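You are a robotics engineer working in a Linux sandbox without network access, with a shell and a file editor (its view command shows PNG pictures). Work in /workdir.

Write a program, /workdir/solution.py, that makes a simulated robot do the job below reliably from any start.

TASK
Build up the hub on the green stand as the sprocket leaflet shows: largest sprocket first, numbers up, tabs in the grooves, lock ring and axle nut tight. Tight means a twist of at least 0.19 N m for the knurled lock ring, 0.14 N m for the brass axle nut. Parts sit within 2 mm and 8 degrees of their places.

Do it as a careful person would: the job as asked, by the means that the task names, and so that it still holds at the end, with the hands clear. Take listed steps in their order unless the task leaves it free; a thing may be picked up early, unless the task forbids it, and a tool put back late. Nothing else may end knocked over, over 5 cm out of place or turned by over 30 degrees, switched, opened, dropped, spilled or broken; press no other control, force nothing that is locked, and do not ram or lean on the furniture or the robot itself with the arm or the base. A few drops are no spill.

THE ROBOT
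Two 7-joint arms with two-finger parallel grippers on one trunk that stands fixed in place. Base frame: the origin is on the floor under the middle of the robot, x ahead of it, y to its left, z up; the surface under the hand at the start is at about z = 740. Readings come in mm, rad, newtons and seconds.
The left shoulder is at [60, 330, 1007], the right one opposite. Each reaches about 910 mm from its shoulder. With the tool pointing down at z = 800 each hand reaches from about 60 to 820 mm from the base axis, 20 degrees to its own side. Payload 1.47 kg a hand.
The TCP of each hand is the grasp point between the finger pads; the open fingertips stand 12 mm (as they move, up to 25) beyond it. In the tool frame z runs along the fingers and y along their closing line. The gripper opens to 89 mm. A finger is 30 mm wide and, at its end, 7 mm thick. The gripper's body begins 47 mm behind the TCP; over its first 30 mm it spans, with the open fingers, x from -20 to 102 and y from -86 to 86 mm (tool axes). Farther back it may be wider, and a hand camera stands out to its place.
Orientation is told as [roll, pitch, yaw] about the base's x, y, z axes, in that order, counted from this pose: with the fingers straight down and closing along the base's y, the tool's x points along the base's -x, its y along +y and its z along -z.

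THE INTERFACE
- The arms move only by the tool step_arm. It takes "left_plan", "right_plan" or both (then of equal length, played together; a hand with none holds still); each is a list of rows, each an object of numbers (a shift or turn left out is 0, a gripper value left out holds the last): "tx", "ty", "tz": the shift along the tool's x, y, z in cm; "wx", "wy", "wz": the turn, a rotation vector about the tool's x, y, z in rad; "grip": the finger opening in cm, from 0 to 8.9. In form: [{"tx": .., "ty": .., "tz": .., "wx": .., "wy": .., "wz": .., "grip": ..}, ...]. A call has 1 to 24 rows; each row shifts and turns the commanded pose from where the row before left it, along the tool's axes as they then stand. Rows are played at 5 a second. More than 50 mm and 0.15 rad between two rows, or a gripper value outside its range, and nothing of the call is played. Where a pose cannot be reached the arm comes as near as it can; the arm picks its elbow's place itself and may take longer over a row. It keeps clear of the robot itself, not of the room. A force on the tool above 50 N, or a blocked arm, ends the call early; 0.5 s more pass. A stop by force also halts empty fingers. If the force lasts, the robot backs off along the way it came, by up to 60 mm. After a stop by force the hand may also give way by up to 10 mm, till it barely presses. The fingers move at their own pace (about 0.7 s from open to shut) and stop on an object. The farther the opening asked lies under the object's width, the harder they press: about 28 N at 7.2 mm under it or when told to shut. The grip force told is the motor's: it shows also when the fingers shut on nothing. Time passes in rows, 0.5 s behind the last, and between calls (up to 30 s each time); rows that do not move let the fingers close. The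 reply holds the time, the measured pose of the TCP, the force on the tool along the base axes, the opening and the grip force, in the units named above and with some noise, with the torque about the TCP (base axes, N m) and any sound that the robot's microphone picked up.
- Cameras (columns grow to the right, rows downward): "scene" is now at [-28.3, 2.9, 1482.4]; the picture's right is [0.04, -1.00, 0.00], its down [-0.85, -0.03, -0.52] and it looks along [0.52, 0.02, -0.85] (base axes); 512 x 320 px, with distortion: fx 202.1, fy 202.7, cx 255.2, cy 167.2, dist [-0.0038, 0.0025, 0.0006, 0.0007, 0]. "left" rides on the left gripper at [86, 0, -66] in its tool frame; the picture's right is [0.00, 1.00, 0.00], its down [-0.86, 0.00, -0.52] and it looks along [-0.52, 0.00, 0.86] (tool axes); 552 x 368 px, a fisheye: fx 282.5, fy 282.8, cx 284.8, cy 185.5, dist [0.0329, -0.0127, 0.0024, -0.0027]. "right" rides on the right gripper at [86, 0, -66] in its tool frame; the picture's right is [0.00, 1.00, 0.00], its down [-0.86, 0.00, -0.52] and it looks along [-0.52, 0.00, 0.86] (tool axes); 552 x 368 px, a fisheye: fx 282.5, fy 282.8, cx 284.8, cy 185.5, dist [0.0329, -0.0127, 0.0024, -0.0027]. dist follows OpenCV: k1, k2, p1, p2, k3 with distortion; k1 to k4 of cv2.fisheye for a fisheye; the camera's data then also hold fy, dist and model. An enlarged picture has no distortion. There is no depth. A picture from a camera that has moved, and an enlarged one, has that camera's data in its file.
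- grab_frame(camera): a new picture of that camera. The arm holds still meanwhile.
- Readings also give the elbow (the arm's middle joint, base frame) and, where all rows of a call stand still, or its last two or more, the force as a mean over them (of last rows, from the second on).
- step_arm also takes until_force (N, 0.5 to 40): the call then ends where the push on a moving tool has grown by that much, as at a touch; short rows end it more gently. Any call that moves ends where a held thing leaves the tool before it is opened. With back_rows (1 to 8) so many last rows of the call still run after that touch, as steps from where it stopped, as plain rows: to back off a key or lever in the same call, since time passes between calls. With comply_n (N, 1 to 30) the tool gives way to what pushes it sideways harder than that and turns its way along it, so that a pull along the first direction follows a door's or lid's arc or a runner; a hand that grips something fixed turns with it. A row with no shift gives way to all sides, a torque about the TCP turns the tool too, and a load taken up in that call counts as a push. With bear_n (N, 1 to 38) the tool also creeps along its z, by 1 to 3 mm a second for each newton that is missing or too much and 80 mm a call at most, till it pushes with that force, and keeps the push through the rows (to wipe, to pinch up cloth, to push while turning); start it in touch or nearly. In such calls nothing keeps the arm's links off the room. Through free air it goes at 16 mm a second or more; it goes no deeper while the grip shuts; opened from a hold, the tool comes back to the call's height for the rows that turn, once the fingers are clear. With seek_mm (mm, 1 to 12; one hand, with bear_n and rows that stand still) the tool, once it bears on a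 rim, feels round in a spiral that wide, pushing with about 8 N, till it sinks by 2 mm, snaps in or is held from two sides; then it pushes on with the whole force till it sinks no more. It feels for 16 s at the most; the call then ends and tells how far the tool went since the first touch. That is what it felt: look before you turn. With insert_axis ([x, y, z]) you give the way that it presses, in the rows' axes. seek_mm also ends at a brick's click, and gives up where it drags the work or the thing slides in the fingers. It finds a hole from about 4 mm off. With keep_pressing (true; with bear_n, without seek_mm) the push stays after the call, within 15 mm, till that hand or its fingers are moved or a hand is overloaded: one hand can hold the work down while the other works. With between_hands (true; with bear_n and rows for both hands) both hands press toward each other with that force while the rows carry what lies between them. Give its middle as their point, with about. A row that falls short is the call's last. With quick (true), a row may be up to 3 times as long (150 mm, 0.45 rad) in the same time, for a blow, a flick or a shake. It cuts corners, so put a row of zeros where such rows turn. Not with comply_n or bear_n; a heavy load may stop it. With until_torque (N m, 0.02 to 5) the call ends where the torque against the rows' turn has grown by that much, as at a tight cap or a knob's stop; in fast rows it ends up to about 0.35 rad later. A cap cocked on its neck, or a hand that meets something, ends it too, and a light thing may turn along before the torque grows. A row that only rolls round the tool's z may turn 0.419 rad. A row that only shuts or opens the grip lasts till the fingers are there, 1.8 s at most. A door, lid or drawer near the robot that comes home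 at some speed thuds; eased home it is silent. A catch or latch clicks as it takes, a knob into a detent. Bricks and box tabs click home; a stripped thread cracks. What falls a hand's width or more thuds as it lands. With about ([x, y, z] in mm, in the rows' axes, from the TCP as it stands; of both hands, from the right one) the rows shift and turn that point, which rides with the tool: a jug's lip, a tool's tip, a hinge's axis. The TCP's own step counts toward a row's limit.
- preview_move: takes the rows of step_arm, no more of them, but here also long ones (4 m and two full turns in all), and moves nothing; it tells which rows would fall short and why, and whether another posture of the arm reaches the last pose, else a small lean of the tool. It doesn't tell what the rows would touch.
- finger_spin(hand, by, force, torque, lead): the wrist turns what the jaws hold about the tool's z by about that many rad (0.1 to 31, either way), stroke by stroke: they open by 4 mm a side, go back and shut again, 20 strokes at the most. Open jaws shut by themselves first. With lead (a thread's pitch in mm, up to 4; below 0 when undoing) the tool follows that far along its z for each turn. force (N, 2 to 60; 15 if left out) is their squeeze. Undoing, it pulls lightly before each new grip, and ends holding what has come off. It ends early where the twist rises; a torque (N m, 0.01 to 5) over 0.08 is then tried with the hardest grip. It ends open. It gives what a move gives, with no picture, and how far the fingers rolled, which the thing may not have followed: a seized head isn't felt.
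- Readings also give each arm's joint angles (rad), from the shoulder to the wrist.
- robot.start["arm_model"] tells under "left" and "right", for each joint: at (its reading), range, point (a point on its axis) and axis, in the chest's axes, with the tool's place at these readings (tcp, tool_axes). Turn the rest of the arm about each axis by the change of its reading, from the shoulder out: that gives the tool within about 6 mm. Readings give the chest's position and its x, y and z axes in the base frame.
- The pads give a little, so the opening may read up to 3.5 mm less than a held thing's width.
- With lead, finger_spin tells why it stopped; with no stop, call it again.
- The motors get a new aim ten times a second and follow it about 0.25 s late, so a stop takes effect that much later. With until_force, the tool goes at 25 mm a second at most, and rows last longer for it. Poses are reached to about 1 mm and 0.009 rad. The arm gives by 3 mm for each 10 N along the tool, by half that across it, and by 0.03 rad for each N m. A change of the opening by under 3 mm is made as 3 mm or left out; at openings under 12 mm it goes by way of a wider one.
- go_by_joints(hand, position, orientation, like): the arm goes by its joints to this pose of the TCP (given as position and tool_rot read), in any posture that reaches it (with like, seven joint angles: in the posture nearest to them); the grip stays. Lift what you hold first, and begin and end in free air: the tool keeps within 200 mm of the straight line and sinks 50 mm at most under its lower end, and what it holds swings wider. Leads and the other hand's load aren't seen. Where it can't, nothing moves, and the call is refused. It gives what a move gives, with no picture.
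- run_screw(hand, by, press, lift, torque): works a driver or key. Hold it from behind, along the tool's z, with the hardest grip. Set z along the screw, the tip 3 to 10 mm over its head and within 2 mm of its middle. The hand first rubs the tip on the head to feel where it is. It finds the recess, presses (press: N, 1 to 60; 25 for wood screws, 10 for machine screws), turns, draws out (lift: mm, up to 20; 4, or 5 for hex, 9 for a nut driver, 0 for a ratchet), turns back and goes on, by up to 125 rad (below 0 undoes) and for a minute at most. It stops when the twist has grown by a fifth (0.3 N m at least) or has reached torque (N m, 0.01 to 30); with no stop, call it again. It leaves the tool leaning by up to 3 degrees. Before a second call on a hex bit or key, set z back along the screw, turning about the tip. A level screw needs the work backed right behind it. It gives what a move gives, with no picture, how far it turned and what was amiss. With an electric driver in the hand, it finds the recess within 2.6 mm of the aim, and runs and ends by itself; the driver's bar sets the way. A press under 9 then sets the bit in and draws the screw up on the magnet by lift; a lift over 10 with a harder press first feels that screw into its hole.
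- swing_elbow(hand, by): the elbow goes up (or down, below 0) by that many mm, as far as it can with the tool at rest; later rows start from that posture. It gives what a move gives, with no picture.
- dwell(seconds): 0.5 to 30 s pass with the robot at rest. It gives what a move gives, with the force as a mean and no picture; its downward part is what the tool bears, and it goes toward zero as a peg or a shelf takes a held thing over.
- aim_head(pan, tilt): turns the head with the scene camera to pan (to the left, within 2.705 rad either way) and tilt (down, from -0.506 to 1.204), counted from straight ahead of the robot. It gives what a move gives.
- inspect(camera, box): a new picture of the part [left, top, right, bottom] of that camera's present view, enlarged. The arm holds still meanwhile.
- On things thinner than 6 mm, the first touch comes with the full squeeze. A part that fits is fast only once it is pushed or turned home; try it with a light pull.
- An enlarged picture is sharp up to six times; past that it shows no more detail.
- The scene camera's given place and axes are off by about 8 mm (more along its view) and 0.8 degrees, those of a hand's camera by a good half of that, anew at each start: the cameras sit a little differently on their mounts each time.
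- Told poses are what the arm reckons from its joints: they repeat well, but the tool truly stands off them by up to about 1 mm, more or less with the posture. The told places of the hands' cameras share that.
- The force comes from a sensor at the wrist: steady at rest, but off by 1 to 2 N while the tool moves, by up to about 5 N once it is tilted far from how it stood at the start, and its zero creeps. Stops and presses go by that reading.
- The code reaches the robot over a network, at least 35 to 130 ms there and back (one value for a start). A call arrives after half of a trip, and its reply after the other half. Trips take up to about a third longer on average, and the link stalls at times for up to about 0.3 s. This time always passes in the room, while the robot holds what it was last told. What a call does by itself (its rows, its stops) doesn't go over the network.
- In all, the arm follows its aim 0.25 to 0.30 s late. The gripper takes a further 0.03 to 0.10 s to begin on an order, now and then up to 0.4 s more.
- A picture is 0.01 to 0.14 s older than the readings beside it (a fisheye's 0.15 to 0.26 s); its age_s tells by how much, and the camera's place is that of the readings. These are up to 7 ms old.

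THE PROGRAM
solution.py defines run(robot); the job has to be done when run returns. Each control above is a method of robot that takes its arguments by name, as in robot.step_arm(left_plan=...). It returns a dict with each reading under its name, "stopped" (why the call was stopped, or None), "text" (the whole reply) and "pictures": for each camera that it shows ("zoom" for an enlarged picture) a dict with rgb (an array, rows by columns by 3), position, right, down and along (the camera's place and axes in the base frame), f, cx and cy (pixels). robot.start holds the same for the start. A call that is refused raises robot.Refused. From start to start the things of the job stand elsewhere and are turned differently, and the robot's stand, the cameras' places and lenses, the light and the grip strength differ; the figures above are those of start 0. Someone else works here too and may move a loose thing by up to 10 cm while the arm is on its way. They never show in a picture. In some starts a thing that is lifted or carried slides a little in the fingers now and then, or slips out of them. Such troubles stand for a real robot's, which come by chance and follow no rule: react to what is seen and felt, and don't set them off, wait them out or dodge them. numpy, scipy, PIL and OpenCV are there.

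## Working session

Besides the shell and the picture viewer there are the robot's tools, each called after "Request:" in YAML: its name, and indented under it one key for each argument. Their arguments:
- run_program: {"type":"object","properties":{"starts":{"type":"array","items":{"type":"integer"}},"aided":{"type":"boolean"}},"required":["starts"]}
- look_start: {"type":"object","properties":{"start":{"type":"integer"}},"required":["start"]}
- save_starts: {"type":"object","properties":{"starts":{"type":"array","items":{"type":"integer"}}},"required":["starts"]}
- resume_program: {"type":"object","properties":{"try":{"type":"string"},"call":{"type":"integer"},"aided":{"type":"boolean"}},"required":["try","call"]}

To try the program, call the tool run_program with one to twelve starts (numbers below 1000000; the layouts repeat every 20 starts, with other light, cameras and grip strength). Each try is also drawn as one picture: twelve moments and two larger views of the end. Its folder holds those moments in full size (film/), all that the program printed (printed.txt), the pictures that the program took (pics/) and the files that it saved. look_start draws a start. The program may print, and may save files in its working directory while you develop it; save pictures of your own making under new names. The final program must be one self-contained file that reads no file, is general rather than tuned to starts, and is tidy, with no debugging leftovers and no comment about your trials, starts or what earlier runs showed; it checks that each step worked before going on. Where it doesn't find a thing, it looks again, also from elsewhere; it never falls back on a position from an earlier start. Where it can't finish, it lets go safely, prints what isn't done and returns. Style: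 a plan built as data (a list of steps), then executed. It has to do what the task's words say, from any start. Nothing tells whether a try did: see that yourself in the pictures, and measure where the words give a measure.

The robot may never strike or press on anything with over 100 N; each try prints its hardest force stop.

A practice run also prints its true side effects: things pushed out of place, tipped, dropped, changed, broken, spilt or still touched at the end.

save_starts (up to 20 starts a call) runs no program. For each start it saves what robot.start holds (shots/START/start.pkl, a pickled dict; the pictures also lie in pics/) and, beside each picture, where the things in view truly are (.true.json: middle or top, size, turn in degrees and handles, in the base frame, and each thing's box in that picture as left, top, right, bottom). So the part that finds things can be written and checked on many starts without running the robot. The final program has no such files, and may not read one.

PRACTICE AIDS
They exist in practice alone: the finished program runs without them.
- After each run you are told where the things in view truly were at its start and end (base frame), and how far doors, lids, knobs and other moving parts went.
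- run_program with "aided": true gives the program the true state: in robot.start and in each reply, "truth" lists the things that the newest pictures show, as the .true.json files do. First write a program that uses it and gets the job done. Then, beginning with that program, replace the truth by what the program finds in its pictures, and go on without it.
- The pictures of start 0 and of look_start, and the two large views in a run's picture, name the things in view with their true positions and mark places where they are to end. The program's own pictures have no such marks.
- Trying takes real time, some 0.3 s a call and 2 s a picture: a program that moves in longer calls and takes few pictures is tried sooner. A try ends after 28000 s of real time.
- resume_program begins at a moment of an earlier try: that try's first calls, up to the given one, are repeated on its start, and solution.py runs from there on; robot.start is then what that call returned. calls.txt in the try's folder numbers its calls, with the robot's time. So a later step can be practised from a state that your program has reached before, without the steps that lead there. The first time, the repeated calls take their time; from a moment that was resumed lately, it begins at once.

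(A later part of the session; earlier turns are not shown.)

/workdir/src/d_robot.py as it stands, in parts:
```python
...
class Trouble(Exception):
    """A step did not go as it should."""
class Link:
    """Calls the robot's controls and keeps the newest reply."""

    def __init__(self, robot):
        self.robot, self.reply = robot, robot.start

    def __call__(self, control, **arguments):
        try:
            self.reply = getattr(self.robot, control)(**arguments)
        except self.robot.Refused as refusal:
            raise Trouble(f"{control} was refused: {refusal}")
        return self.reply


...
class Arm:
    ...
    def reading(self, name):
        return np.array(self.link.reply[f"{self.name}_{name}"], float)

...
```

```bash
cd /workdir && cat src/f_find.py src/g_job.py; cat dev/hooks.py dev/t1.py dev/mk.sh dev/venv.py
```

```text
# ---------------------------------------------------------------- finding the parts

BOARD, STAND_TOP = -126.6, -112.0   # in the hub's frame
BOARD_THICKNESS = 9.0


@dataclass(eq=False)
class Sighting:
    kind: Kind
    pose: Pose
    score: float


def find_stand(view):
    """The middle of the green stand's top, or None."""
    chart = Map([view], level([500, 0, 762]), (330, 520), 2.0)
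    red, green, blue = np.log(cv2.GaussianBlur(chart.rgb, (0, 0), 1.0) + 12).transpose(2, 0, 1)
    mask = ((green - red > 0.15) & (green - blue > 0.08)).astype(np.uint8)
    best, stand = 45.0, None
    for contour in cv2.findContours(cv2.morphologyEx(mask, cv2.MORPH_CLOSE, np.ones((5, 5))), cv2.RETR_EXTERNAL, cv2.CHAIN_APPROX_NONE)[0]:
        centre, size, _ = cv2.minAreaRect(contour)
        miss = np.abs(np.multiply(size, chart.cell) - 113).sum()
        if miss < best:
            best, stand = miss, chart.pose(*centre).p
    return stand


def ring_mean(chart, image, inner, outer):
    n = int(outer / chart.cell) + 1
    radius = np.hypot(*np.meshgrid(*[np.arange(-n, n + 1) * chart.cell] * 2))
    ring = ((radius >= inner) & (radius <= outer)).astype(np.float32)
    return cv2.filter2D(image, -1, ring / ring.sum())


def outline_yaws(kind, count):
    return np.arange(count) / count * 2 * math.pi / kind.corners if kind.corners else [0.0]


def spot_parts(chart, kinds):
    """Places in the map that may hold the parts, the likeliest first. Parts on top of each other
    are allowed for, but a small part is not looked for inside a clearly seen large one."""
    tone, free, sightings = np.log(chart.rgb + 12), np.ones(chart.rgb.shape[:2], np.float32), []
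    for kind in sorted(set(kinds), key=lambda k: (-k.radius, k.name == LOCK_RING.name)):
        yaws = outline_yaws(kind, 12 if kind is GUARD else 6)
        matches = np.array([chart.match(lambda eye: kind.shape(1e4 * UP), yaw) for yaw in yaws])
        scores = matches.max(0) * (0.6 + 0.4 * free)
        if kind.tint:
            colour = ring_mean(chart, tone, *kind.face) - ring_mean(chart, tone, kind.face[1] + 5, kind.face[1] + 10)
            red, green, blue = colour.transpose(2, 0, 1)
            scores *= 0.4 + 0.6 * kind.tint(colour.mean(2), red - green, red - blue)
        for rank in range(kinds.count(kind) + 3):
            _, score, _, (column, row) = cv2.minMaxLoc(scores)
            cv2.circle(scores, (column, row), int(kind.radius / chart.cell), 0, -1)
            if score > 0.25:
                sightings.append(Sighting(kind, chart.pose(column, row, yaws[matches[:, row, column].argmax()]), score))
            if score > 0.35 and rank < kinds.count(kind):
                cv2.circle(free, (column, row), int(kind.radius / chart.cell), 0, -1)
    return sightings


def fit_part(view, kind, guess, spread, shape=None):
    """The pose of a part that lies about level near the guess, and how well it fits."""
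    shape = shape or kind.shape
    pose = search(view, shape, guess, spread, outline_yaws(kind, 20 if kind is GUARD else 10))
    if kind.keyed:
        pose = search(view, shape, pose, 1.5, spins(kind.corners))
    spin = 0.05 if kind.corners else 0.0
    return refine([(view, shape)], pose, [3, 3, 2, 0.02, 0.02, spin])


# ---------------------------------------------------------------- the job

@dataclass
class Hold:
    arm: Arm
    kind: Kind
    grasp: Grasp
    part: Pose      # in the tool frame
    origin: Pose    # where the part was taken from


class Job:
    def __init__(self, robot, plan):
        self.link, self.plan, self.done = Link(robot), plan, 0
        self.head = Head(self.link)
        self.arms = [Arm(self.link, "left"), Arm(self.link, "right")]
        self.hub, self.hubs, self.head_error = None, {}, np.zeros(3)
        self.sightings, self.hold, self.working = [], None, None

    # ---- getting about

    def safe_height(self, tool):
        """The tool's height at which the fingers, and what they hold, pass over the axle."""
        return self.hub.p[2] + AXLE_TOP + 14 - min((tool.R @ [x, 0, 25])[2] for x in (-15, 15))

    def travel(self, arm, goal, opening=None):
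        """Up, across and down to the goal, with the other arm out of the way."""
        if self.working not in (None, arm):
            self.park()
        self.working = arm
        height = max(self.safe_height(arm.aim), self.safe_height(goal))
        arm.move(arm.aim.at_height(max(height, arm.aim.p[2])), goal.at_height(max(height, goal.p[2])), goal, opening=opening)

    def park(self):
        if self.working:
            self.travel(self.working, self.working.parking)
        self.working = None

    # ---- the hub

    def locate_stand(self):
        for aim in (None, (0.0, 1.0), (0.5, 0.95), (-0.5, 0.95), (0.0, 0.7)):
            if aim:
                self.head.aim(*aim)
            stand = find_stand(self.head.look())
            if stand is not None:
                return stand
        raise Trouble("the green stand is not to be seen")

    def measure_hub(self, arm):
        """Measures the hub as this arm reckons places, from two sides."""
        shape, pose, pairs = hub_shape(), self.hub, []
        self.travel(arm, Pose(pose.p + [0, 0, 110], tool_axes(arm.side * math.pi / 2)))
        if not self.hubs:
            view = arm.look(pose([0, 0, -15]), 80)
            fits = [refine([(view, shape)], search(view, shape, pose + dz * UP, 45, spins(72)[:24]), [4, 4, 4, 0, 0, 0.05])
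                    for dz in (0, -5, 5, -10, 10)]
            pose, support = max(fits, key=lambda fit: fit[1])
            if support < 0.4:
                raise Trouble("no hub is to be seen on the stand")
            pose = level(pose.p, wrap(pose.yaw, 2 * math.pi / 3))
        for yaw in (math.pi / 2, math.pi):
            arm.move(Pose(pose.p + [0, 0, 70], tool_axes(arm.side * yaw)))
            pairs.append((arm.look(pose([0, 0, -10]), 45), shape))
        pose, support = refine(pairs, search(*pairs[0], pose, 4), [3, 3, 3, 0, 0, 0.05])
        if support < 0.5:
            raise Trouble("the hub is not seen clearly")
        self.hub = self.hubs[arm] = pose

    def prepare(self):
        for arm in self.arms:
            arm.unfold()
        stand = self.locate_stand()
        self.hub = level(stand - STAND_TOP * UP)
        tiles = self.head_tiles()
        for arm in self.arms:
            self.travel(arm, Pose(self.hub.p + [-60, arm.side * 60, 130], tool_axes(arm.side * math.pi / 2)))
            arm.calibrate()
            self.measure_hub(arm)
        self.head_error = (stand - self.hub.p) * [1, 1, 0]
        self.survey(tiles, self.view_behind(self.arms[1]))

    # ---- finding parts

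    def head_tiles(self):
        corners = [[(x + i * 260, y + j * 350, BOARD) for i in (0, 1) for j in (0, 1)] for x in (-250, -10) for y in (-500, -170, 160)]
        views = [self.head.look(self.hub(tile) + self.head_error) for tile in corners]
        return [view for view in views if view]

    def view_behind(self, arm):
        """A view of the board behind the stand, which the hub hides from the head."""
        away = np.append(self.hub.p[:2], 0) / np.linalg.norm(self.hub.p[:2])
        self.travel(arm, Pose(self.hub.p + 60 * away + 80 * UP, tool_axes(math.pi + math.atan2(away[1], away[0]), 0.25)), opening=89)
        return arm.look(self.hub([0, 0, BOARD]) + 95 * away, 110)

    def survey(self, tiles, behind):
        kinds = [step.kind for step in self.plan[self.done:]]
        plane = self.hub * Pose([0, 0, BOARD + 13])
        for view in tiles:
            view.camera = view.camera + -self.head_error
        for view in tiles + [behind]:
            for radius, low, high in self.hub_columns()[1:]:
                view.hide(self.hub(np.vstack([arc(radius, z, spacing=6)[0] for z in (low, high)])))
        self.sightings = spot_parts(Map(tiles, plane, (240, 490), 0.7), kinds)
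        self.sightings += spot_parts(Map([behind], plane * Pose([90, 0, 0]), 110, 0.5), kinds)
        for sighting in self.sightings:
            if self.hub.inv(sighting.pose.p)[0] > 165:
                sighting.score *= 0.6
        self.sightings.sort(key=lambda s: -s.score)

    def likeliest(self, kind):
        """The sighting to go for. Like parts are taken from left to right."""
        seen = [s for s in self.sightings if s.kind is kind]
        clear = [s for s in seen if s.score > 0.8 * seen[0].score and s.score > 0.6]
        return max(clear, key=lambda s: s.pose.p[1]) if clear and kind is SPACER else next(iter(seen), None)

    def forget(self, sighting):
        self.sightings = [s for s in self.sightings
                          if s.kind is not sighting.kind or np.linalg.norm((s.pose.p - sighting.pose.p)[:2]) > s.kind.radius]

    # ---- choosing a grasp

    def hub_columns(self):
        stack = [(step.kind.radius, step.seat, step.seat + step.kind.height) for step in self.plan[:self.done]]
        return [(60, BOARD, STAND_TOP), (29, STAND_TOP, SHOULDER), (17, SHOULDER, THREAD_TOP), (5, THREAD_TOP, AXLE_TOP)] + stack

    def room(self, points, spare):
        """How far the points keep from the hub, the loose parts but `spare`, and the leaflet and
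        clutter that slope up behind the board."""
        base = self.hub.p[2]
        columns = [(*self.hub.p[:2], radius, base + low, base + high) for radius, low, high in self.hub_columns()]
        columns += [(*s.pose.p[:2], s.kind.radius, 0, s.pose.p[2]) for s in self.sightings
                    if s.score > 0.45 and np.linalg.norm((s.pose.p - spare.p)[:2]) > s.kind.radius]
        ahead, _, up = self.hub.inv(points).T
        return min(clearance(points, columns), (0.7 * (160 + up - BOARD - ahead)).min())

    @staticmethod
    def way_in(tool, grasp, distance):
        return tool + distance * (-tool.R[:, 2] if grasp.lean else UP)

    def choose_grasp(self, kind, pose, keep=None):
        """The arm and grasp that leave the most room and are the most natural."""
        options = []
        for arm in self.arms:
            for grasp in kind.grasps:
                tool = pose * grasp.tool
                heading = arm.side * arm.heading(tool)
                if not 0.6 < heading < 4.2:
                    continue
                sight = np.linspace(tool(CAMERA_MOUNT.p), pose.p + 25 * UP, 15)
                points = [self.way_in(tool, grasp, d)(hand_points(grasp.opening)) for d in (0, 8, 16, 30, 45, 60, 75, 90)]
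                natural = 2.2 if tool.R[2, 0] > 0.7 else math.pi / 2
                cost = 2 * abs(heading - natural) + 8 * grasp.lean + 0.03 * max(0.0, -arm.side * pose.p[1])
                cost += 0 if arm is self.working else 10 if keep else 1
                options.append((min(self.room(np.vstack(points + [sight]), pose), 12) - cost, arm, grasp))
        for _, arm, grasp in sorted(options, key=lambda option: -option[0]):
            if all(arm.reaches(self.way_in(pose * grasp.tool, grasp, d)) for d in (0, 100)):
                return arm, grasp
        raise Trouble(f"the {kind.name} is out of reach")

    # ---- picking

    def close_look(self, arm, kind, guess):
        """The part's pose, from a look by the hand that is above it; None if it is not there."""
        view, best = arm.look(guess.p, kind.radius + 22), (guess, 0.0)
        ray = (guess.p - view.camera.p) / (guess.p - view.camera.p)[2]
        board = self.hub.p[2] + BOARD
        for top in (guess.p[2], board + kind.perch, board + kind.height, board + kind.height - BOARD_THICKNESS):
            fit = fit_part(view, kind, guess + ray * (top - guess.p[2]), 20)
            best = max(best, fit, key=lambda f: f[1])
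            if best[1] > 0.7:
                break
        note("look", kind.name, best[0].p, best[0].yaw, best[0].tilt, best[1])
        return best[0] if best[1] > 0.4 else None

    def pick(self, kind):
        sighting = self.likeliest(kind)
        if sighting is None:
            raise Trouble(f"the {kind.name} is not to be seen")
        pose = sighting.pose
        arm, grasp = self.choose_grasp(kind, pose)
        self.travel(arm, self.way_in(pose * grasp.tool, grasp, 45), opening=min(89, grasp.opening + 20))
        pose = self.close_look(arm, kind, pose)
        self.forget(sighting)
        if pose is None:
            raise Trouble(f"the {kind.name} is not where it was seen")
        arm, grasp = self.choose_grasp(kind, pose, keep=True)
        tool = pose * grasp.tool
        arm.move(self.way_in(tool, grasp, 45), self.way_in(tool, grasp, 20), opening=grasp.opening)
        view = arm.look(pose.p, kind.radius + 6)
        pose, support = refine([(view, kind.shape)], search(view, kind.shape, pose, 4), [3, 3, 1, 0.01, 0.01, 0.05 * bool(kind.corners)])
        note("again", pose.p, pose.yaw, pose.tilt, support)
        if support < 0.35:
            raise Trouble(f"the {kind.name} is no longer where it was")
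        if pose.tilt < 0.05:
            pose = level(pose.p, pose.yaw)
        tool = pose * grasp.tool
        arm.move(self.way_in(tool, grasp, 12))
        if arm.feel(tool, 3):
            arm.move(arm.aim.at_height(arm.pose.p[2] + 0.4 + fingertip(grasp.width) - fingertip(grasp.opening)))
        if abs(arm.grip(grasp.width - 8) - grasp.width + 0.5) > 2.5:
            arm.grip(grasp.opening)
            raise Trouble(f"the fingers did not close on the {kind.name} as they should")
        self.hold = Hold(arm, kind, grasp, arm.pose.inv * pose, pose)
        if arm.feel(arm.aim + 10 * UP, 12):
            raise Trouble(f"the {kind.name} does not come free")
        arm.move(self.way_in(arm.aim, grasp, 100 if grasp.lean else 10))

    # ---- fitting

    def measure_hold(self, on_hub=False):
        """Looks how the part lies in the fingers."""
        hold, arm, kind = self.hold, self.hold.arm, self.hold.kind
        expected = arm.pose * hold.part
        view = arm.look(expected.p, kind.radius + 6)
        slack = [2, 2, 1, 0.03, 0.03, 0.05 * bool(kind.corners)]
        pose, support = refine([(view, kind.shape)], expected, slack)
        change = expected.inv * pose
        note("held", change.p, rotvec(change.R) * 57.3, support)
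        if support < 0.35:
            raise Trouble(f"the {kind.name} is not seen in the fingers")
        hold.part = arm.pose.inv * pose

    def over_hub(self, height, shift=(0, 0), spin=0.0):
        """The tool's pose that has the held part on the hub's axis, its underside at this height."""
        hold, hub = self.hold, self.hubs[self.hold.arm]
        yaw = (hub.inv * hold.origin).yaw
        if hold.kind.keyed:
            yaw -= wrap(yaw, 2 * math.pi / 3)
        return hub * level([*shift, height + hold.kind.height], yaw + spin) * hold.part.inv

    def underside(self):
        """Where the middle of the held part's underside is, in the hub's frame."""
        arm = self.hold.arm
        return (self.hubs[arm].inv * arm.pose * self.hold.part)([0, 0, -self.hold.kind.height])

    def enter(self, step):
        """Brings the held part down over its shaft, pecking round the mouth if it does not go on."""
        arm = self.hold.arm
        self.travel(arm, self.over_hub(AXLE_TOP + 6))
        self.measure_hold()
        above = max(step.mouth, THREAD_TOP) + 2.5
        arm.move(self.over_hub(AXLE_TOP + 6), self.over_hub(above), step=15)
        pecks = [(0, 0, 0)] + [polar(0.6, a, 0) for a in spins(6)] + [polar(1.2, a, 0) for a in spins(10)]
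        for x, y, spin in pecks:
            if x or y:
                arm.move(self.over_hub(self.underside()[2] + 1.5), self.over_hub(self.underside()[2] + 1.5, (x, y), spin))
            touched = arm.feel(self.over_hub(max(step.seat - 1, step.mouth - 5), (x, y), spin), 5, step=1.5)
            note("peck", x, y, touched, self.underside())
            if self.underside()[2] < step.mouth - 1.0:
                return
        raise Trouble(f"the {step.kind.name} does not go onto the hub")

    def slide_on(self, step):
        arm = self.hold.arm
        self.enter(step)
        if self.underside()[2] > step.seat + 0.5:
            arm.feel(self.over_hub(step.seat - 1, self.underside()[:2]), 5, step=3)
        note("down", self.underside(), step.seat)
        self.let_go()

    def screw_on(self, step):
        arm = self.hold.arm
        self.travel(arm, self.over_hub(AXLE_TOP + 6))
        self.measure_hold()
        arm.move(self.over_hub(AXLE_TOP + 6), self.over_hub(step.mouth + 2.5), step=15)
        arm.feel(self.over_hub(step.mouth - 6), 4, step=1)
        note("on thread", self.underside())
        for _ in range(4):
            reply = self.link("finger_spin", hand=arm.name, by=31, torque=step.torque, lead=1.0)
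            note(reply["text"][:600], self.underside())
            arm.aim = arm.pose
            if reply["stopped"]:
                break
        self.let_go()

    def let_go(self):
        arm, grasp = self.hold.arm, self.hold.grasp
        self.hold = None
        arm.grip(grasp.opening)
        arm.move(arm.aim + 45 * UP, step=20)

    def check(self, step):
        arm, kind = self.working, step.kind
        hub, top = self.hubs[arm], step.seat + kind.height
        view = arm.look(hub([0, 0, top]), kind.radius + 8)
        columns = [(radius, low - top, high - top) for radius, low, high in HUB_COLUMNS]
        shape = lambda eye: unhidden(kind.shape(eye), eye, columns)
        fits = []
        for dz in (0, 1.5, 3, 5, 8):
            start = hub * Pose([0, 0, top + dz])
            if kind.corners:
                start = search(view, shape, start, 0.8, spins(3) if kind.keyed else outline_yaws(kind, 20))
            fits.append(refine([(view, shape)], start, [0.02, 0.02, 2, 0.02, 0.02, 0.05 * bool(kind.corners)], (5, 3, 2, 2)))
        pose, support = max(fits, key=lambda fit: fit[1])
        note("seat", kind.name, (hub.inv * pose).p - [0, 0, top], pose.tilt * 57.3, (hub.inv * pose).yaw * 57.3, support)

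    def carry_out(self):
        self.prepare()
        while self.done < len(self.plan):
            step = self.plan[self.done]
            note("=====", self.done, step.kind.name)
            for attempt in range(3):
                try:
                    self.pick(step.kind)
                    break
                except Trouble as trouble:
                    note(trouble)
            (self.screw_on if step.torque else self.slide_on)(step)
            self.check(step)
            self.done += 1
        self.park()


def run(robot):
    Job(robot, build_plan()).carry_out()


# ======== dev hooks
import builtins, pickle, time as _time
np.set_printoptions(suppress=True, precision=2, linewidth=200)
_LOG = open('log.txt', 'a')
def log(*a): builtins.print(*a, file=_LOG, flush=True)
_N = [0, 0]
_call = Link.__call__
def _logged(self, control, **a):
    _N[0] += 1
    try: r = _call(self, control, **a)
    except Trouble as e: log('#', _N[0], control, 'REFUSED', e); raise
    h = a.get('hand') or ('left' if 'left_plan' in a else 'right' if 'right_plan' in a else None)
    if h:
        extra = {k: v for k, v in a.items() if k not in ('hand', 'left_plan', 'right_plan', 'like', 'position', 'orientation')}
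        log(f"#{_N[0]} t={r['time']} {control[:4]} {h[0]} n={len(a.get(h+'_plan', []))} {extra or ''} p{r[h+'_position']} r{r[h+'_tool_rot']} F{r[h+'_wrist_force']} T{r[h+'_torque']} w={r[h+'_grip_width']} gf={r[h+'_finger_force']} q7={r[h+'_joint angles'][6]} {(r['stopped'] or '')[:110]} {r.get('sound', '')}")
        if control == 'finger_spin': log('   ', {k: v for k, v in r.items() if not k.startswith(('left', 'right', 'chest', 'head', 'text', 'pictures', 'truth'))})
    return r
Link.__call__ = _logged
_vinit = View.__init__
def _vsave(self, picture, camera):
    _vinit(self, picture, camera); self.n = _N[0]
View.__init__ = _vsave
def dump(name, view, **more):
    ok, buf = cv2.imencode('.png', view.rgb)
    pickle.dump(dict(png=buf, f=view.f, cx=view.centre[0], cy=view.centre[1], cam=(view.camera.p, view.camera.R), **more), open(name + '.pkl', 'wb'))
_look = Arm.look
def _looked(self, point, radius):
    v = _look(self, point, radius); dump(f'v{_N[0]:03d}', v, tool=(self.pose.p, self.pose.R), w=self.opening, P=np.array(point), arm=self.name); return v
Arm.look = _looked
_hlook = Head.look
def _hlooked(self, points=None):
    v = _hlook(self, points)
    if v is not None: dump(f'h{_N[0]:03d}', v)
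    return v
Head.look = _hlooked
def note(*a): log('   *', *[np.round(x, 2) if isinstance(x, (float, np.floating, np.ndarray)) else x for x in a])
_survey = Job.survey
def _surveyed(self, *a):
    _survey(self, *a); note('hub', self.hub.p, self.hub.yaw, 'head error', self.head_error, [(h.p, round(h.yaw, 3)) for h in self.hubs.values()])
    for k in dict.fromkeys(s.kind for s in self.sightings): note(k.name, *[f'{s.score:.2f}{(s.pose.p - self.hub.p)[:2].round()}' for s in self.sightings if s.kind is k])
Job.survey = _surveyed
def run(robot):
    J = Job(robot, build_plan()); J.prepare()
    a = J.arms[0]
    for goal in (Pose([620, 60, 780], tool_axes(1.57)), Pose([950, 60, 780], tool_axes(1.57))):
        r = a.aim.inv * goal
        try: log({k: v for k, v in robot.preview_move(left_plan=[dict(zip(("tx", "ty", "tz", "wx", "wy", "wz"), map(float, [*r.p / 10, *rotvec(r.R)])))]).items()})
        except Exception as e: log(e)
    J.done = 16
    for step in J.plan[16:]:
        note("=====", J.done, step.kind.name)
        try:
            J.pick(step.kind); (J.screw_on if step.torque else J.slide_on)(step); J.check(step)
        except Trouble as t: note(t)
        J.done += 1
cd /workdir; cat src/[a-z]_*.py dev/hooks.py $@ > solution.py; python3 -m py_compile solution.py
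import pickle,glob,sys,time,os
for _f in sorted(glob.glob('/workdir/src/[a-z]_*.py')): exec(open(_f).read())
np.set_printoptions(suppress=True, precision=2, linewidth=200)
def note(*a): print('   *', *[np.round(x, 2) if isinstance(x, (float, np.floating, np.ndarray)) else x for x in a])
def ld(s,n,run='019'): return pickle.load(open(f'/workdir/runs/{run}_start{s}/{n}.pkl','rb'))
def draw(view,shape,pose,col=(255,0,255),scale=1,im=None):
    if im is None: im=cv2.resize(view.rgb,None,fx=scale,fy=scale,interpolation=cv2.INTER_CUBIC).copy()
    P,T=shape(pose.inv(view.camera.p)); uv=view.pixels(pose(P)); uv=uv[view.shows(uv)]
    for u,v in (uv+.5)*scale-.5: im[int(round(v)),int(round(u))]=col; im[int(round(v))-1,int(round(u))]=col
    return im
def show(ims,cols,out='/tmp/a.png',size=None):
    if size: ims=[cv2.resize(i,(size,int(size*i.shape[0]/i.shape[1])),interpolation=cv2.INTER_AREA) for i in ims]
    h=max(i.shape[0] for i in ims); w=max(i.shape[1] for i in ims); W=np.zeros((h*((len(ims)+cols-1)//cols),w*cols,3),np.uint8)
    for k,i in enumerate(ims): W[k//cols*h:k//cols*h+i.shape[0],k%cols*w:k%cols*w+i.shape[1]]=i
    cv2.imwrite(out,W[...,::-1])
STARTS=[0,1,4,5,6,8,10,12]
def mounts(): return {k:Pose(*v) for k,v in pickle.load(open('/tmp/mounts.pkl','rb')).items()}
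def hv(s,n,run='019'):
    z=ld(s,n,run); return hand_view(z,Pose(*z['tcp']),MOUNTS[s,n.split('_')[0]],z['w']),z
def lv(path):
    z=pickle.load(open(path,'rb')); z['rgb']=cv2.imdecode(z['png'],1)
    if 'tool' in z:
        T=Pose(*z['tool']); v=hand_view(z,T,T.inv*Pose(*z['cam']),z['w']); v.tool=T
    else: v=View(z,Pose(*z['cam']))
    v.z=z; return v
class FakeRobot:
    Refused=KeyError
    def __init__(s,n=0): s.start=pickle.load(open(f'/workdir/shots/{n}/start.pkl','rb'))
```

```bash
cd /workdir && python3 - <<'E'
p='src/d_robot.py'; s=open(p).read()
s=s.replace('''    """Calls the robot's controls and keeps the newest reply."""''','''    """Calls the robot's controls and keeps the newest value of each reading."""''')
s=s.replace('''            self.reply = getattr(self.robot, control)(**arguments)
        except self.robot.Refused as refusal:
            raise Trouble(f"{control} was refused: {refusal}")
        return self.reply''','''            reply = getattr(self.robot, control)(**arguments)
        except self.robot.Refused as refusal:
            raise Trouble(f"{control} was refused: {refusal}")
        self.reply = {**self.reply, **reply}
        return reply''')
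open(p,'w').write(s)
E
sh dev/mk.sh dev/t1.py; git add -A src dev >/dev/null; git commit -qm wip
```

```text
bash: git: command not found
bash: git: command not found
```

Request:
run_program:
  starts: [0,11]
  aided: true

```text
start 0: the program ran to its end; ended at 347 s after 79 calls; force stops 0; side effects: none; picture: runs/023_start0/film.png
truly, at the start (base frame, mm): spoke guard middle [518.0, 270.0, 762.0], turned -90.0 degrees; twenty-eight-tooth sprocket middle [522.0, 120.0, 762.0], turned -90.0 degrees; spacer ring middle [302.0, 181.0, 760.0], turned -90.0 degrees; twenty-four-tooth sprocket middle [525.0, -340.0, 762.0], turned -90.0 degrees; spacer ring middle [308.0, 111.0, 760.0], turned -90.0 degrees; twenty-one-tooth sprocket middle [360.0, 265.0, 762.0], turned -90.0 degrees; spacer ring middle [308.0, 41.0, 760.0], turned -90.0 degrees; nineteen-tooth sprocket middle [535.0, -210.0, 762.0], turned -90.0 degrees; spacer ring middle [308.0, -123.0, 760.0], turned -90.0 degrees; seventeen-tooth sprocket middle [395.0, 139.0, 762.0], turned -90.0 degrees; spacer ring middle [315.0, -191.0, 760.0], turned -90.0 degrees; fifteen-tooth sprocket middle [435.0, -191.0, 762.0], turned -90.0 degrees; spacer ring middle [318.0, -259.0, 760.0], turned -90.0 degrees; thirteen-tooth sprocket middle [312.0, -41.0, 762.0], turned -90.0 degrees; spacer ring middle [330.0, -327.0, 760.0], turned -90.0 degrees; twelve-tooth sprocket middle [418.0, -286.0, 762.0], turned -90.0 degrees
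truly, at the end (base frame, mm): spoke guard middle [518.0, 270.0, 762.0], turned -90.0 degrees; twenty-eight-tooth sprocket middle [522.0, 120.0, 762.0], turned -90.0 degrees; spacer ring middle [302.0, 181.0, 760.0], turned -90.0 degrees; twenty-four-tooth sprocket middle [525.0, -340.0, 762.0], turned -90.0 degrees; spacer ring middle [308.0, 111.0, 760.0], turned -90.0 degrees; twenty-one-tooth sprocket middle [360.0, 265.0, 762.0], turned -90.0 degrees; spacer ring middle [308.0, 41.0, 760.0], turned -90.0 degrees; nineteen-tooth sprocket middle [535.0, -210.0, 762.0], turned -90.0 degrees; spacer ring middle [308.0, -123.0, 760.0], turned -90.0 degrees; seventeen-tooth sprocket middle [395.0, 139.0, 762.0], turned -90.0 degrees; spacer ring middle [315.0, -191.0, 760.0], turned -90.0 degrees; fifteen-tooth sprocket middle [435.0, -191.0, 762.0], turned -90.0 degrees; spacer ring middle [318.0, -259.0, 760.0], turned -90.0 degrees; thirteen-tooth sprocket middle [312.0, -41.0, 762.0], turned -90.0 degrees; spacer ring middle [330.0, -327.0, 760.0], turned -90.0 degrees; twelve-tooth sprocket middle [418.0, -286.0, 762.0], turned -90.0 degrees

start 11: the program crashed; ended at 25 s after 22 calls; force stops 0; side effects: none; picture: runs/023_start11/film.png
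truly, at the start (base frame, mm): spoke guard middle [618.0, 320.0, 762.0], turned -90.0 degrees; twenty-eight-tooth sprocket middle [622.0, 170.0, 762.0], turned -90.0 degrees; spacer ring middle [402.0, 232.0, 760.0], turned -90.0 degrees; twenty-four-tooth sprocket middle [625.0, -290.0, 762.0], turned -90.0 degrees; spacer ring middle [408.0, 162.0, 760.0], turned -90.0 degrees; twenty-one-tooth sprocket middle [460.0, 315.0, 762.0], turned -90.0 degrees; spacer ring middle [408.0, 92.0, 760.0], turned -90.0 degrees; nineteen-tooth sprocket middle [635.0, -160.0, 762.0], turned -90.0 degrees; spacer ring middle [408.0, -72.0, 760.0], turned -90.0 degrees; seventeen-tooth sprocket middle [495.0, 189.0, 762.0], turned -90.0 degrees; spacer ring middle [415.0, -140.0, 760.0], turned -90.0 degrees; fifteen-tooth sprocket middle [535.0, -141.0, 762.0], turned -90.0 degrees; spacer ring middle [418.0, -208.0, 760.0], turned -90.0 degrees; thirteen-tooth sprocket middle [412.0, 9.0, 762.0], turned -90.0 degrees; spacer ring middle [430.0, -276.0, 760.0], turned -90.0 degrees; twelve-tooth sprocket middle [518.0, -236.0, 762.0], turned -90.0 degrees
truly, at the end (base frame, mm): spoke guard middle [618.0, 320.0, 762.0], turned -90.0 degrees; twenty-eight-tooth sprocket middle [622.0, 170.0, 762.0], turned -90.0 degrees; spacer ring middle [402.0, 232.0, 760.0], turned -90.0 degrees; twenty-four-tooth sprocket middle [625.0, -290.0, 762.0], turned -90.0 degrees; spacer ring middle [408.0, 162.0, 760.0], turned -90.0 degrees; twenty-one-tooth sprocket middle [460.0, 315.0, 762.0], turned -90.0 degrees; spacer ring middle [408.0, 92.0, 760.0], turned -90.0 degrees; nineteen-tooth sprocket middle [635.0, -160.0, 762.0], turned -90.0 degrees; spacer ring middle [408.0,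 -72.0, 760.0], turned -90.0 degrees; seventeen-tooth sprocket middle [495.0, 189.0, 762.0], turned -90.0 degrees; spacer ring middle [415.0, -140.0, 760.0], turned -90.0 degrees; fifteen-tooth sprocket middle [535.0, -141.0, 762.0], turned -90.0 degrees; spacer ring middle [418.0, -208.0, 760.0], turned -90.0 degrees; thirteen-tooth sprocket middle [412.0, 9.0, 762.0], turned -90.0 degrees; spacer ring middle [430.0, -276.0, 760.0], turned -90.0 degrees; twelve-tooth sprocket middle [518.0, -236.0, 762.0], turned -90.0 degrees
Traceback (most recent call last):
  File "solution.py", line 1106, in run
    J = Job(robot, build_plan()); J.prepare()
                                  ~~~~~~~~~^^
  File "solution.py", line 824, in prepare
    self.measure_hub(arm)
    ~~~~~~~~~~~~~~~~^^^^^
  File "solution.py", line 812, in measure_hub
    raise Trouble("the hub is not seen clearly")
<run_path>.Trouble: the hub is not seen clearly
```

```bash
cd /workdir; cut -c1-330 runs/023_start0/log.txt; echo; cut -c1-250 runs/023_start11/log.txt; ls runs/023_start11
```

```text
#1 t=2.4 go_b l n=0  p[279.3, 480.3, 1020.2] r[-0.005, 0.002, 1.571] F[0.0, 0.3, 0.7] T[-0.04, -0.01, 0.0] w=88.8 gf=0.0 q7=-1.923  
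#2 t=5.0 go_b r n=0  p[280.1, -480.5, 1019.9] r[0.005, 0.002, -1.569] F[0.4, 0.5, -0.2] T[-0.07, 0.06, 0.01] w=88.8 gf=0.0 q7=-1.927  
#10 t=9.1 step l n=15  p[371.1, 18.7, 1003.9] r[-0.002, 0.004, 1.569] F[-0.3, 0.2, 0.3] T[-0.03, -0.04, -0.01] w=88.8 gf=0.1 q7=-0.86  
#11 t=10.8 step l n=3  p[371.0, 18.8, 1003.9] r[-0.002, 0.004, 1.569] F[-0.1, 0.2, 0.1] T[-0.02, -0.02, 0.0] w=30.1 gf=0.1 q7=-0.86  
#13 t=13.0 step l n=3  p[371.0, 18.8, 1003.9] r[-0.002, 0.004, 1.569] F[-0.2, 0.2, 0.2] T[-0.02, -0.04, -0.01] w=60.0 gf=0.1 q7=-0.86  
#15 t=15.2 step l n=3  p[371.0, 18.8, 1003.9] r[-0.002, 0.004, 1.569] F[-0.2, 0.3, 0.2] T[-0.05, -0.03, 0.0] w=88.8 gf=0.0 q7=-0.86  
#17 t=17.5 step l n=6  p[431.1, -41.3, 983.6] r[-0.002, 0.004, 1.569] F[-0.2, 0.0, 0.2] T[0.0, -0.03, -0.01] w=88.8 gf=0.0 q7=-0.693  
#19 t=19.8 step l n=3  p[434.4, -41.3, 946.5] r[0.0, 0.0, 1.569] F[-0.2, 0.3, 0.4] T[-0.04, -0.04, 0.0] w=88.8 gf=0.1 q7=-0.675  
#21 t=23.3 step l n=14  p[434.5, -40.8, 946.1] r[0.003, -0.002, -3.138] F[-0.1, 0.1, 0.3] T[-0.01, -0.02, 0.0] w=88.8 gf=0.0 q7=0.857  
#23 t=27.4 step l n=17  p[279.0, 479.7, 1019.9] r[0.0, 0.0, 1.569] F[-0.3, 0.0, 0.1] T[-0.01, -0.04, 0.0] w=88.8 gf=0.0 q7=-1.731  
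#24 t=30.6 step r n=13  p[374.6, -99.9, 1005.5] r[0.0, 0.002, -1.569] F[0.0, 0.3, 0.0] T[-0.04, 0.0, 0.01] w=88.8 gf=0.0 q7=-1.07  
#25 t=32.1 step r n=3  p[374.6, -99.9, 1005.5] r[0.0, 0.002, -1.569] F[0.0, 0.2, -0.1] T[-0.04, -0.01, 0.01] w=30.1 gf=0.1 q7=-1.07  
#27 t=34.3 step r n=3  p[374.6, -99.9, 1005.5] r[0.0, 0.002, -1.569] F[0.0, 0.3, 0.0] T[-0.04, 0.0, 0.01] w=59.5 gf=0.1 q7=-1.07  
#29 t=36.2 step r n=3  p[374.6, -99.9, 1005.5] r[0.0, 0.002, -1.569] F[0.0, 0.3, -0.1] T[-0.05, 0.0, 0.01] w=88.8 gf=0.0 q7=-1.07  
#31 t=38.5 step r n=6  p[435.0, -40.3, 985.1] r[0.0, 0.004, -1.569] F[0.3, 0.2, 0.2] T[-0.03, 0.04, 0.01] w=88.8 gf=0.0 q7=-0.916  
#32 t=39.7 step r n=3  p[435.2, -40.2, 944.8] r[0.0, 0.002, -1.569] F[0.3, 0.6, -0.1] T[-0.09, 0.05, 0.01] w=88.8 gf=0.1 q7=-0.899  
#34 t=43.1 step r n=14  p[435.3, -40.7, 945.3] r[0.0, 0.002, 3.14] F[0.4, 0.6, 0.2] T[-0.1, 0.05, 0.01] w=88.8 gf=0.2 q7=0.675  
#36 t=45.2 step r n=7  p[494.5, -45.2, 954.9] r[-0.002, 0.252, 3.054] F[0.1, 0.2, 0.0] T[-0.04, 0.02, 0.01] w=88.8 gf=0.1 q7=0.883  
   * hub [435.06 -39.81 874.74] 0.0 head error [-4.06 -1.19 -0.  ] [(array([434.99, -40.35, 875.06]), -0.004), (array([435.06, -39.81, 874.74]), 0.004)]
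   * spacer ring 0.88[-123. -157.] 0.88[-120. -227.] 0.88[-131.   84.] 0.87[-107. -298.] 0.87[-131.  156.] 0.87[-137.  228.] 0.85[-131.  -86.]
   * 13-tooth sprocket 0.84[-126.   -1.] 0.44[ -14. -256.] 0.30[-124. -158.] 0.30[-137.  229.]
   * 15-tooth sprocket 0.79[   2. -157.] 0.41[-130.    0.] 0.28[ -18. -250.] 0.28[-139.  230.]
   * lock ring 0.72[ -25. -353.]
   * 12-tooth sprocket 0.65[ -16. -256.] 0.30[-122. -157.] 0.29[-130.   84.] 0.28[-124.   -3.]
   * 19-tooth sprocket 0.65[ 105. -177.] 0.25[-45. 185.]
   * axle nut 0.64[-111. -369.] 0.45[-58. 102.] 0.41[-121. -357.] 0.24[ 217. -187.] 0.18[175.  48.]
   * 17-tooth sprocket 0.61[-41. 186.] 0.34[   5. -157.] 0.32[-127.   -2.] 0.31[ -16. -255.]
   * sleeve 0.56[-192.   81.] 0.23[194. 303.] 0.19[201. 249.] 0.19[193. 278.]
   * 21-tooth sprocket 0.55[-77. 315.] 0.28[ 108. -180.]
   * spoke guard 0.42[ 85. 321.]
   * 24-tooth sprocket 0.42[  96. -313.]
   * 28-tooth sprocket 0.35[ 90. 165.]
{'stopped': None, 'text': 'every row is in reach', 'every row is in reach': '', 'truth': [{'name': 'spoke guard', 'centre': [518.0, 270.0, 762.0], 'size': [124.0, 124.0, 2.0], 'yaw': -90.0, 'tilt': 0, 'foot_top_z': [761.0, 763.0]}, {'name': 'twenty-eight-tooth sprocket', 'centre': [522.0, 120.0, 762.0], 'size': [118.0, 118.0, 2.
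{'stopped': None, 'text': 'left hand would fall short: row 1 (row 1: the arm is stretched; short by 230.0 mm and 0.0 rad; no clear posture reaches the last pose from here)', 'left hand would fall short': 'row 1 (row 1: the arm is stretched; short by 230.0 mm and 0.0 rad; no clear posture reaches the last pose from here)', 'truth
   * ===== 16 lock ring
#38 t=57.9 step r n=20  p[409.9, -393.0, 822.9] r[0.002, -0.002, -1.568] F[0.0, 0.5, -0.2] T[-0.09, 0.0, 0.0] w=67.5 gf=0.1 q7=-1.717  
   * look lock ring [ 407.99 -378.58  765.23] 0.0 0.0 0.72
#40 t=60.0 step r n=4  p[407.3, -378.1, 801.9] r[-0.003, -0.002, -1.569] F[0.1, 0.5, 0.0] T[-0.07, 0.01, 0.0] w=47.7 gf=0.1 q7=-1.686  
   * again [ 408.27 -378.39  765.52] 0.0 0.0 0.64
#42 t=61.3 step r n=3  p[407.6, -378.1, 794.4] r[-0.003, -0.002, -1.569] F[0.4, 0.7, 0.0] T[-0.11, 0.06, 0.01] w=47.7 gf=0.1 q7=-1.693  
#43 t=63.3 step r n=7 {'until_force': 3} p[408.1, -378.3, 782.2] r[-0.004, -0.002, -1.567] F[0.5, 0.5, -0.1] T[-0.08, 0.07, 0.01] w=47.7 gf=0.1 q7=-1.705  
#44 t=65.1 step r n=3  p[407.9, -378.3, 782.5] r[0.003, -0.002, -1.569] F[0.4, 0.3, 0.1] T[-0.05, 0.06, 0.0] w=41.9 gf=27.8 q7=-1.707  
#45 t=66.7 step r n=5 {'until_force': 12} p[408.4, -378.3, 792.6] r[0.005, -0.002, -1.569] F[0.5, 0.4, -0.4] T[-0.06, 0.08, 0.0] w=41.9 gf=27.2 q7=-1.696  
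#46 t=67.9 step r n=3  p[407.8, -378.2, 802.0] r[0.005, -0.002, -1.569] F[0.2, 0.2, -0.3] T[-0.04, 0.04, 0.0] w=41.9 gf=27.5 q7=-1.689  
#47 t=71.4 step r n=15  p[434.5, -39.7, 943.0] r[0.005, -0.002, -1.569] F[0.3, 0.2, -0.2] T[-0.03, 0.04, 0.01] w=41.9 gf=27.7 q7=-0.899  
   * held [-0.3  -0.09  0.24] [ 0.1  -0.03 -0.  ] 0.64
#49 t=73.1 step r n=5  p[434.8, -40.0, 913.7] r[0.005, -0.002, -1.569] F[0.4, 0.3, -0.3] T[-0.05, 0.07, 0.01] w=41.9 gf=27.6 q7=-0.89  
#50 t=75.9 step r n=9 {'until_force': 4} p[435.2, -39.8, 904.7] r[0.003, -0.002, -1.569] F[0.8, 0.1, 0.2] T[-0.04, 0.13, 0.0] w=41.9 gf=27.7 q7=-0.887 stopped in row 9 (right hand): the force on the tool changed by as much as was asked; the commanded pose now l 
   * on thread [ 0.21 -0.16  4.22]
#51 t=148.6 fing r n=0 {'by': 31, 'torque': 0.28, 'lead': 1.0} p[434.5, -39.5, 902.2] r[0.0, 0.002, 2.55] F[0.2, 0.7, -0.1] T[-0.12, 0.03, 0.0] w=62.7 gf=0.0 q7=1.276 the twist at the wrist rose to the torque asked for 
    {'stopped': 'the twist at the wrist rose to the torque asked for', 'time': 148.6, 'fingers rolled': 18.448, 'strokes': 8}
   * time: 148.6
left_position: [279.2, 479.9, 1019.9]
left_tool_rot: [0.0, 0.0, 1.569]
left_wrist_force: [-0.3, 0.1, 0.0]
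left_mean force: [-0.2, -0.04, 0.06]
left_torque: [-0.01, -0.03, -0.01]
left_grip_width: 88.8
left_finger_force: 0.1
left_joint angles: [0.141, -0.895, -0.51, 2.496, -0.393, 1.482, -1.731]
left_elbow: [-133.8, 384.0, 1226.0]
right_position: [434.5, -39.5, 902.2]
right_tool_rot: [0.0, 0.002, 2.55]
right_wrist_force: [0.2, 0.7, -0.1]
right_mean force: [0.15, 0.8, -0.13]
right_torque: [-0.12, 0.03, 0.0]
right_grip_width: 62.7
right_finger_force: 0.0
right_joint angles: [0.412, 0.0 [-0.61  0.35  1.72]
#52 t=150.0 step r n=3  p[434.5, -39.5, 902.2] r[0.0, 0.002, 2.55] F[0.2, 0.7, -0.2] T[-0.12, 0.03, 0.0] w=48.0 gf=0.0 q7=1.276  
#53 t=151.5 step r n=5  p[434.3, -39.8, 946.8] r[0.0, 0.002, 2.548] F[0.3, 0.1, -0.1] T[-0.02, 0.03, 0.0] w=48.0 gf=0.0 q7=1.262  
   * seat lock ring [-0.01 -0.02  0.42] 1.52 0.01 0.49
   * ===== 17 sleeve
#55 t=158.9 step r n=20  p[279.5, -479.8, 1019.3] r[0.002, -0.002, -1.571] F[0.3, 0.6, -0.2] T[-0.1, 0.04, -0.01] w=48.0 gf=0.0 q7=-1.564  
#56 t=163.3 step l n=16  p[240.8, 40.6, 822.2] r[0.002, -0.002, 1.569] F[-0.4, 0.2, 0.3] T[-0.04, -0.06, -0.01] w=44.0 gf=0.1 q7=-0.688  
   * look sleeve [253.83  40.85 753.5 ] 0.0 0.0 0.27
   * the sleeve is not where it was seen
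   * ===== 18 axle nut
#58 t=167.4 step l n=16  p[279.2, 480.1, 1019.9] r[0.0, 0.0, 1.569] F[-0.1, 0.3, 0.2] T[-0.04, -0.02, -0.01] w=44.0 gf=0.0 q7=-1.73  
#59 t=170.0 step r n=9  p[323.4, -408.1, 823.8] r[0.0, -0.002, -1.573] F[0.1, 0.7, 0.0] T[-0.12, 0.02, 0.01] w=42.9 gf=0.0 q7=-1.347  
   * look axle nut [ 325.11 -392.31  766.5 ] 0.0 0.0 0.97
#61 t=171.6 step r n=4  p[324.7, -392.4, 804.3] r[0.002, -0.002, -1.573] F[0.1, 0.5, 0.0] T[-0.1, 0.01, 0.0] w=22.7 gf=0.1 q7=-1.307  
   * again [ 325.29 -392.16  766.28] -0.0 0.0 0.9
#63 t=172.9 step r n=3  p[325.1, -392.0, 795.9] r[0.002, -0.002, -1.573] F[0.4, 0.5, 0.1] T[-0.09, 0.06, 0.01] w=22.7 gf=0.1 q7=-1.309  
#64 t=174.8 step r n=7 {'until_force': 3} p[324.4, -392.1, 783.3] r[0.0, -0.002, -1.573] F[0.3, 0.2, 0.1] T[-0.05, 0.05, 0.01] w=22.7 gf=0.0 q7=-1.316  
#65 t=176.2 step r n=3  p[324.7, -392.0, 784.3] r[0.0, -0.002, -1.573] F[0.5, 0.3, 0.1] T[-0.07, 0.08, 0.0] w=16.8 gf=24.1 q7=-1.316  
#66 t=177.8 step r n=5 {'until_force': 12} p[325.0, -391.9, 794.2] r[0.0, -0.002, -1.573] F[0.3, 0.4, -0.2] T[-0.07, 0.05, 0.0] w=16.8 gf=24.6 q7=-1.311  
#67 t=178.9 step r n=3  p[325.2, -391.4, 803.8] r[0.0, -0.002, -1.573] F[0.3, 0.3, -0.4] T[-0.07, 0.04, 0.0] w=16.8 gf=24.1 q7=-1.309  
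#68 t=182.7 step r n=16  p[435.4, -39.4, 944.4] r[0.0, 0.002, -1.574] F[0.5, 0.3, 0.1] T[-0.07, 0.07, 0.0] w=16.8 gf=23.8 q7=-0.92  
   * held [-0.56 -0.12  0.16] [ 0.1   0.06 -0.02] 0.92
#70 t=184.2 step r n=4  p[435.2, -39.4, 940.0] r[0.0, 0.002, -1.574] F[0.2, 0.6, 0.1] T[-0.1, 0.04, 0.0] w=16.8 gf=24.6 q7=-0.922  
#71 t=186.5 step r n=9 {'until_force': 4} p[435.6, -39.7, 931.9] r[0.0, 0.0, -1.574] F[-0.1, 0.3, 0.0] T[-0.09, 0.03, 0.0] w=16.8 gf=23.8 q7=-0.925  
   * on thread [ 0.55 -0.1  30.3 ]
#72 t=245.9 fing r n=0 {'by': 31, 'torque': 0.2, 'lead': 1.0} p[435.1, -39.6, 927.8] r[0.0, 0.012, 1.031] F[0.5, 0.3, 0.2] T[-0.07, 0.09, 0.0] w=26.4 gf=0.0 q7=2.78  
    {'stopped': None, 'time': 245.9, 'fingers rolled': 19.373, 'strokes': 7}
   * time: 245.9
left_position: [279.2, 480.0, 1019.8]
left_tool_rot: [0.0, 0.0, 1.569]
left_wrist_force: [-0.2, 0.2, 0.1]
left_mean force: [-0.13, 0.18, 0.17]
left_torque: [-0.03, -0.04, -0.01]
left_grip_width: 44.0
left_finger_force: 0.1
left_joint angles: [0.145, -0.895, -0.513, 2.494, -0.396, 1.482, -1.73]
left_elbow: [-134.1, 384.1, 1226.0]
right_position: [435.1, -39.6, 927.8]
right_tool_rot: [0.0, 0.012, 1.031]
right_wrist_force: [0.5, 0.3, 0.2]
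right_mean force: [0.56, 0.33, 0.24]
right_torque: [-0.07, 0.09, 0.0]
right_grip_width: 26.4
right_finger_force: 0.0
right_joint angles: [0.553, 0.0 [-0.04  0.11 26.2 ]
#73 t=313.4 fing r n=0 {'by': 31, 'torque': 0.2, 'lead': 1.0} p[435.9, -39.1, 923.8] r[0.012, 0.005, 1.187] F[0.4, 0.2, 0.0] T[-0.05, 0.05, 0.0] w=26.4 gf=0.0 q7=2.62  
    {'stopped': None, 'time': 313.4, 'fingers rolled': 18.675, 'strokes': 7}
   * time: 313.4
left_position: [279.1, 480.0, 1019.8]
left_tool_rot: [0.0, 0.0, 1.569]
left_wrist_force: [-0.3, 0.0, 0.3]
left_mean force: [-0.31, 0.15, 0.24]
left_torque: [0.0, -0.05, -0.01]
left_grip_width: 44.0
left_finger_force: 0.0
left_joint angles: [0.145, -0.895, -0.513, 2.494, -0.394, 1.482, -1.73]
left_elbow: [-134.1, 384.1, 1226.0]
right_position: [435.9, -39.1, 923.8]
right_tool_rot: [0.012, 0.005, 1.187]
right_wrist_force: [0.4, 0.2, 0.0]
right_mean force: [0.45, 0.25, 0.01]
right_torque: [-0.05, 0.05, 0.0]
right_grip_width: 26.4
right_finger_force: 0.0
right_joint angles: [0.445, 0.0 [ 0.55  0.89 22.2 ]
#74 t=343.7 fing r n=0 {'by': 31, 'torque': 0.2, 'lead': 1.0} p[435.5, -39.8, 923.0] r[-0.012, -0.005, -2.117] F[0.4, 0.0, 0.1] T[-0.02, 0.07, 0.01] w=26.4 gf=0.0 q7=-0.354 the twist at the wrist rose to the torque asked for 
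    {'stopped': 'the twist at the wrist rose to the torque asked for', 'time': 343.7, 'fingers rolled': 3.211, 'strokes': 4}
   * time: 343.7
left_position: [279.1, 480.0, 1019.8]
left_tool_rot: [0.0, 0.0, 1.569]
left_wrist_force: [-0.3, 0.1, 0.2]
left_mean force: [-0.37, 0.13, 0.18]
left_torque: [-0.01, -0.05, 0.0]
left_grip_width: 44.0
left_finger_force: 0.0
left_joint angles: [0.145, -0.895, -0.513, 2.494, -0.394, 1.482, -1.73]
left_elbow: [-134.1, 384.1, 1226.0]
right_position: [435.5, -39.8, 923.0]
right_tool_rot: [-0.012, -0.005, -2.117]
right_wrist_force: [0.4, 0.0, 0.1]
right_mean force: [0.39, 0.0, 0.08]
right_torque: [-0.02, 0.07, 0.01]
right_grip_width: 26.4
right_finger_force: 0.0
right_joint angles: [0.335,  [ 0.   -0.12 21.4 ]
#75 t=344.9 step r n=3  p[435.6, -39.8, 923.0] r[-0.012, -0.005, -2.117] F[0.4, 0.0, 0.1] T[-0.02, 0.06, 0.0] w=22.4 gf=0.1 q7=-0.354  
#76 t=346.5 step r n=5  p[435.5, -39.9, 968.1] r[-0.011, -0.005, -2.117] F[0.1, 0.2, -0.1] T[-0.04, 0.01, 0.0] w=22.4 gf=0.0 q7=-0.368  
   * seat axle nut [0.3  0.3  1.07] 0.23 29.46 0.91

#1 t=2.4 go_b l n=0  p[279.9, 479.9, 1020.2] r[0.0, -0.001, 1.574] F[-0.2, -0.2, -0.1] T[0.04, -0.01, 0.01] w=88.8 gf=0.1 q7=-1.916  
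#2 t=5.2 go_b r n=0  p[279.7, -480.3, 1020.1] r[-0.002, 0.0, -1.571] F[0.1, 0.1, 0.2] T[-0.03, 0.01, 0.0] w=88.8 gf=0.1 q7=-1.92  
#10 t=9.8 step l n=14  p[482.0, 82.0, 1003.9] r[0.002, -0.002, 1.573] F[-0.2, 0.0, 0.0] T[0.0, -0.01, 0.02] w=88.8 gf=0.1 q7=-1.025  
#11 t=11.5 step l n=3  p[482.0, 81.8, 1004.0] r[0.002, -0.002, 1.573] F[-0.1, 0.0, -0.1] T[0.0, -0.01, 0.02] w=30.0 gf=0.2 q7=-1.025  
#13 t=13.8 step l n=3  p[482.0, 81.8, 1004.0] r[0.002, -0.002, 1.573] F[-0.1, 0.0, -0.2] T[-0.01, -0.01, 0.02] w=60.0 gf=0.1 q7=-1.025  
#15 t=16.2 step l n=3  p[482.0, 81.8, 1004.0] r[0.002, -0.002, 1.573] F[-0.1, 0.2, -0.4] T[-0.02, 0.0, 0.01] w=88.8 gf=0.0 q7=-1.025  
#17 t=18.8 step l n=6  p[541.9, 22.1, 983.1] r[0.002, -0.002, 1.573] F[-0.2, 0.0, -0.2] T[-0.01, -0.03, -0.01] w=88.8 gf=0.0 q7=-0.918  
#19 t=21.4 step l n=4  p[532.7, 15.5, 935.8] r[0.002, -0.002, 1.573] F[0.2, 0.0, -0.1] T[0.0, 0.04, 0.01] w=88.8 gf=0.1 q7=-0.89  
#21 t=25.1 step l n=14  p[532.1, 15.3, 936.6] r[0.004, -0.002, -3.14] F[-0.1, 0.0, -0.1] T[0.01, -0.02, 0.0] w=88.8 gf=0.1 q7=0.621  
calls.txt
film
film.png
h003.pkl
h004.pkl
h005.pkl
h006.pkl
h007.pkl
h008.pkl
h009.pkl
log.txt
pics
printed.txt
solution.py
v018.pkl
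v020.pkl
v022.pkl
```

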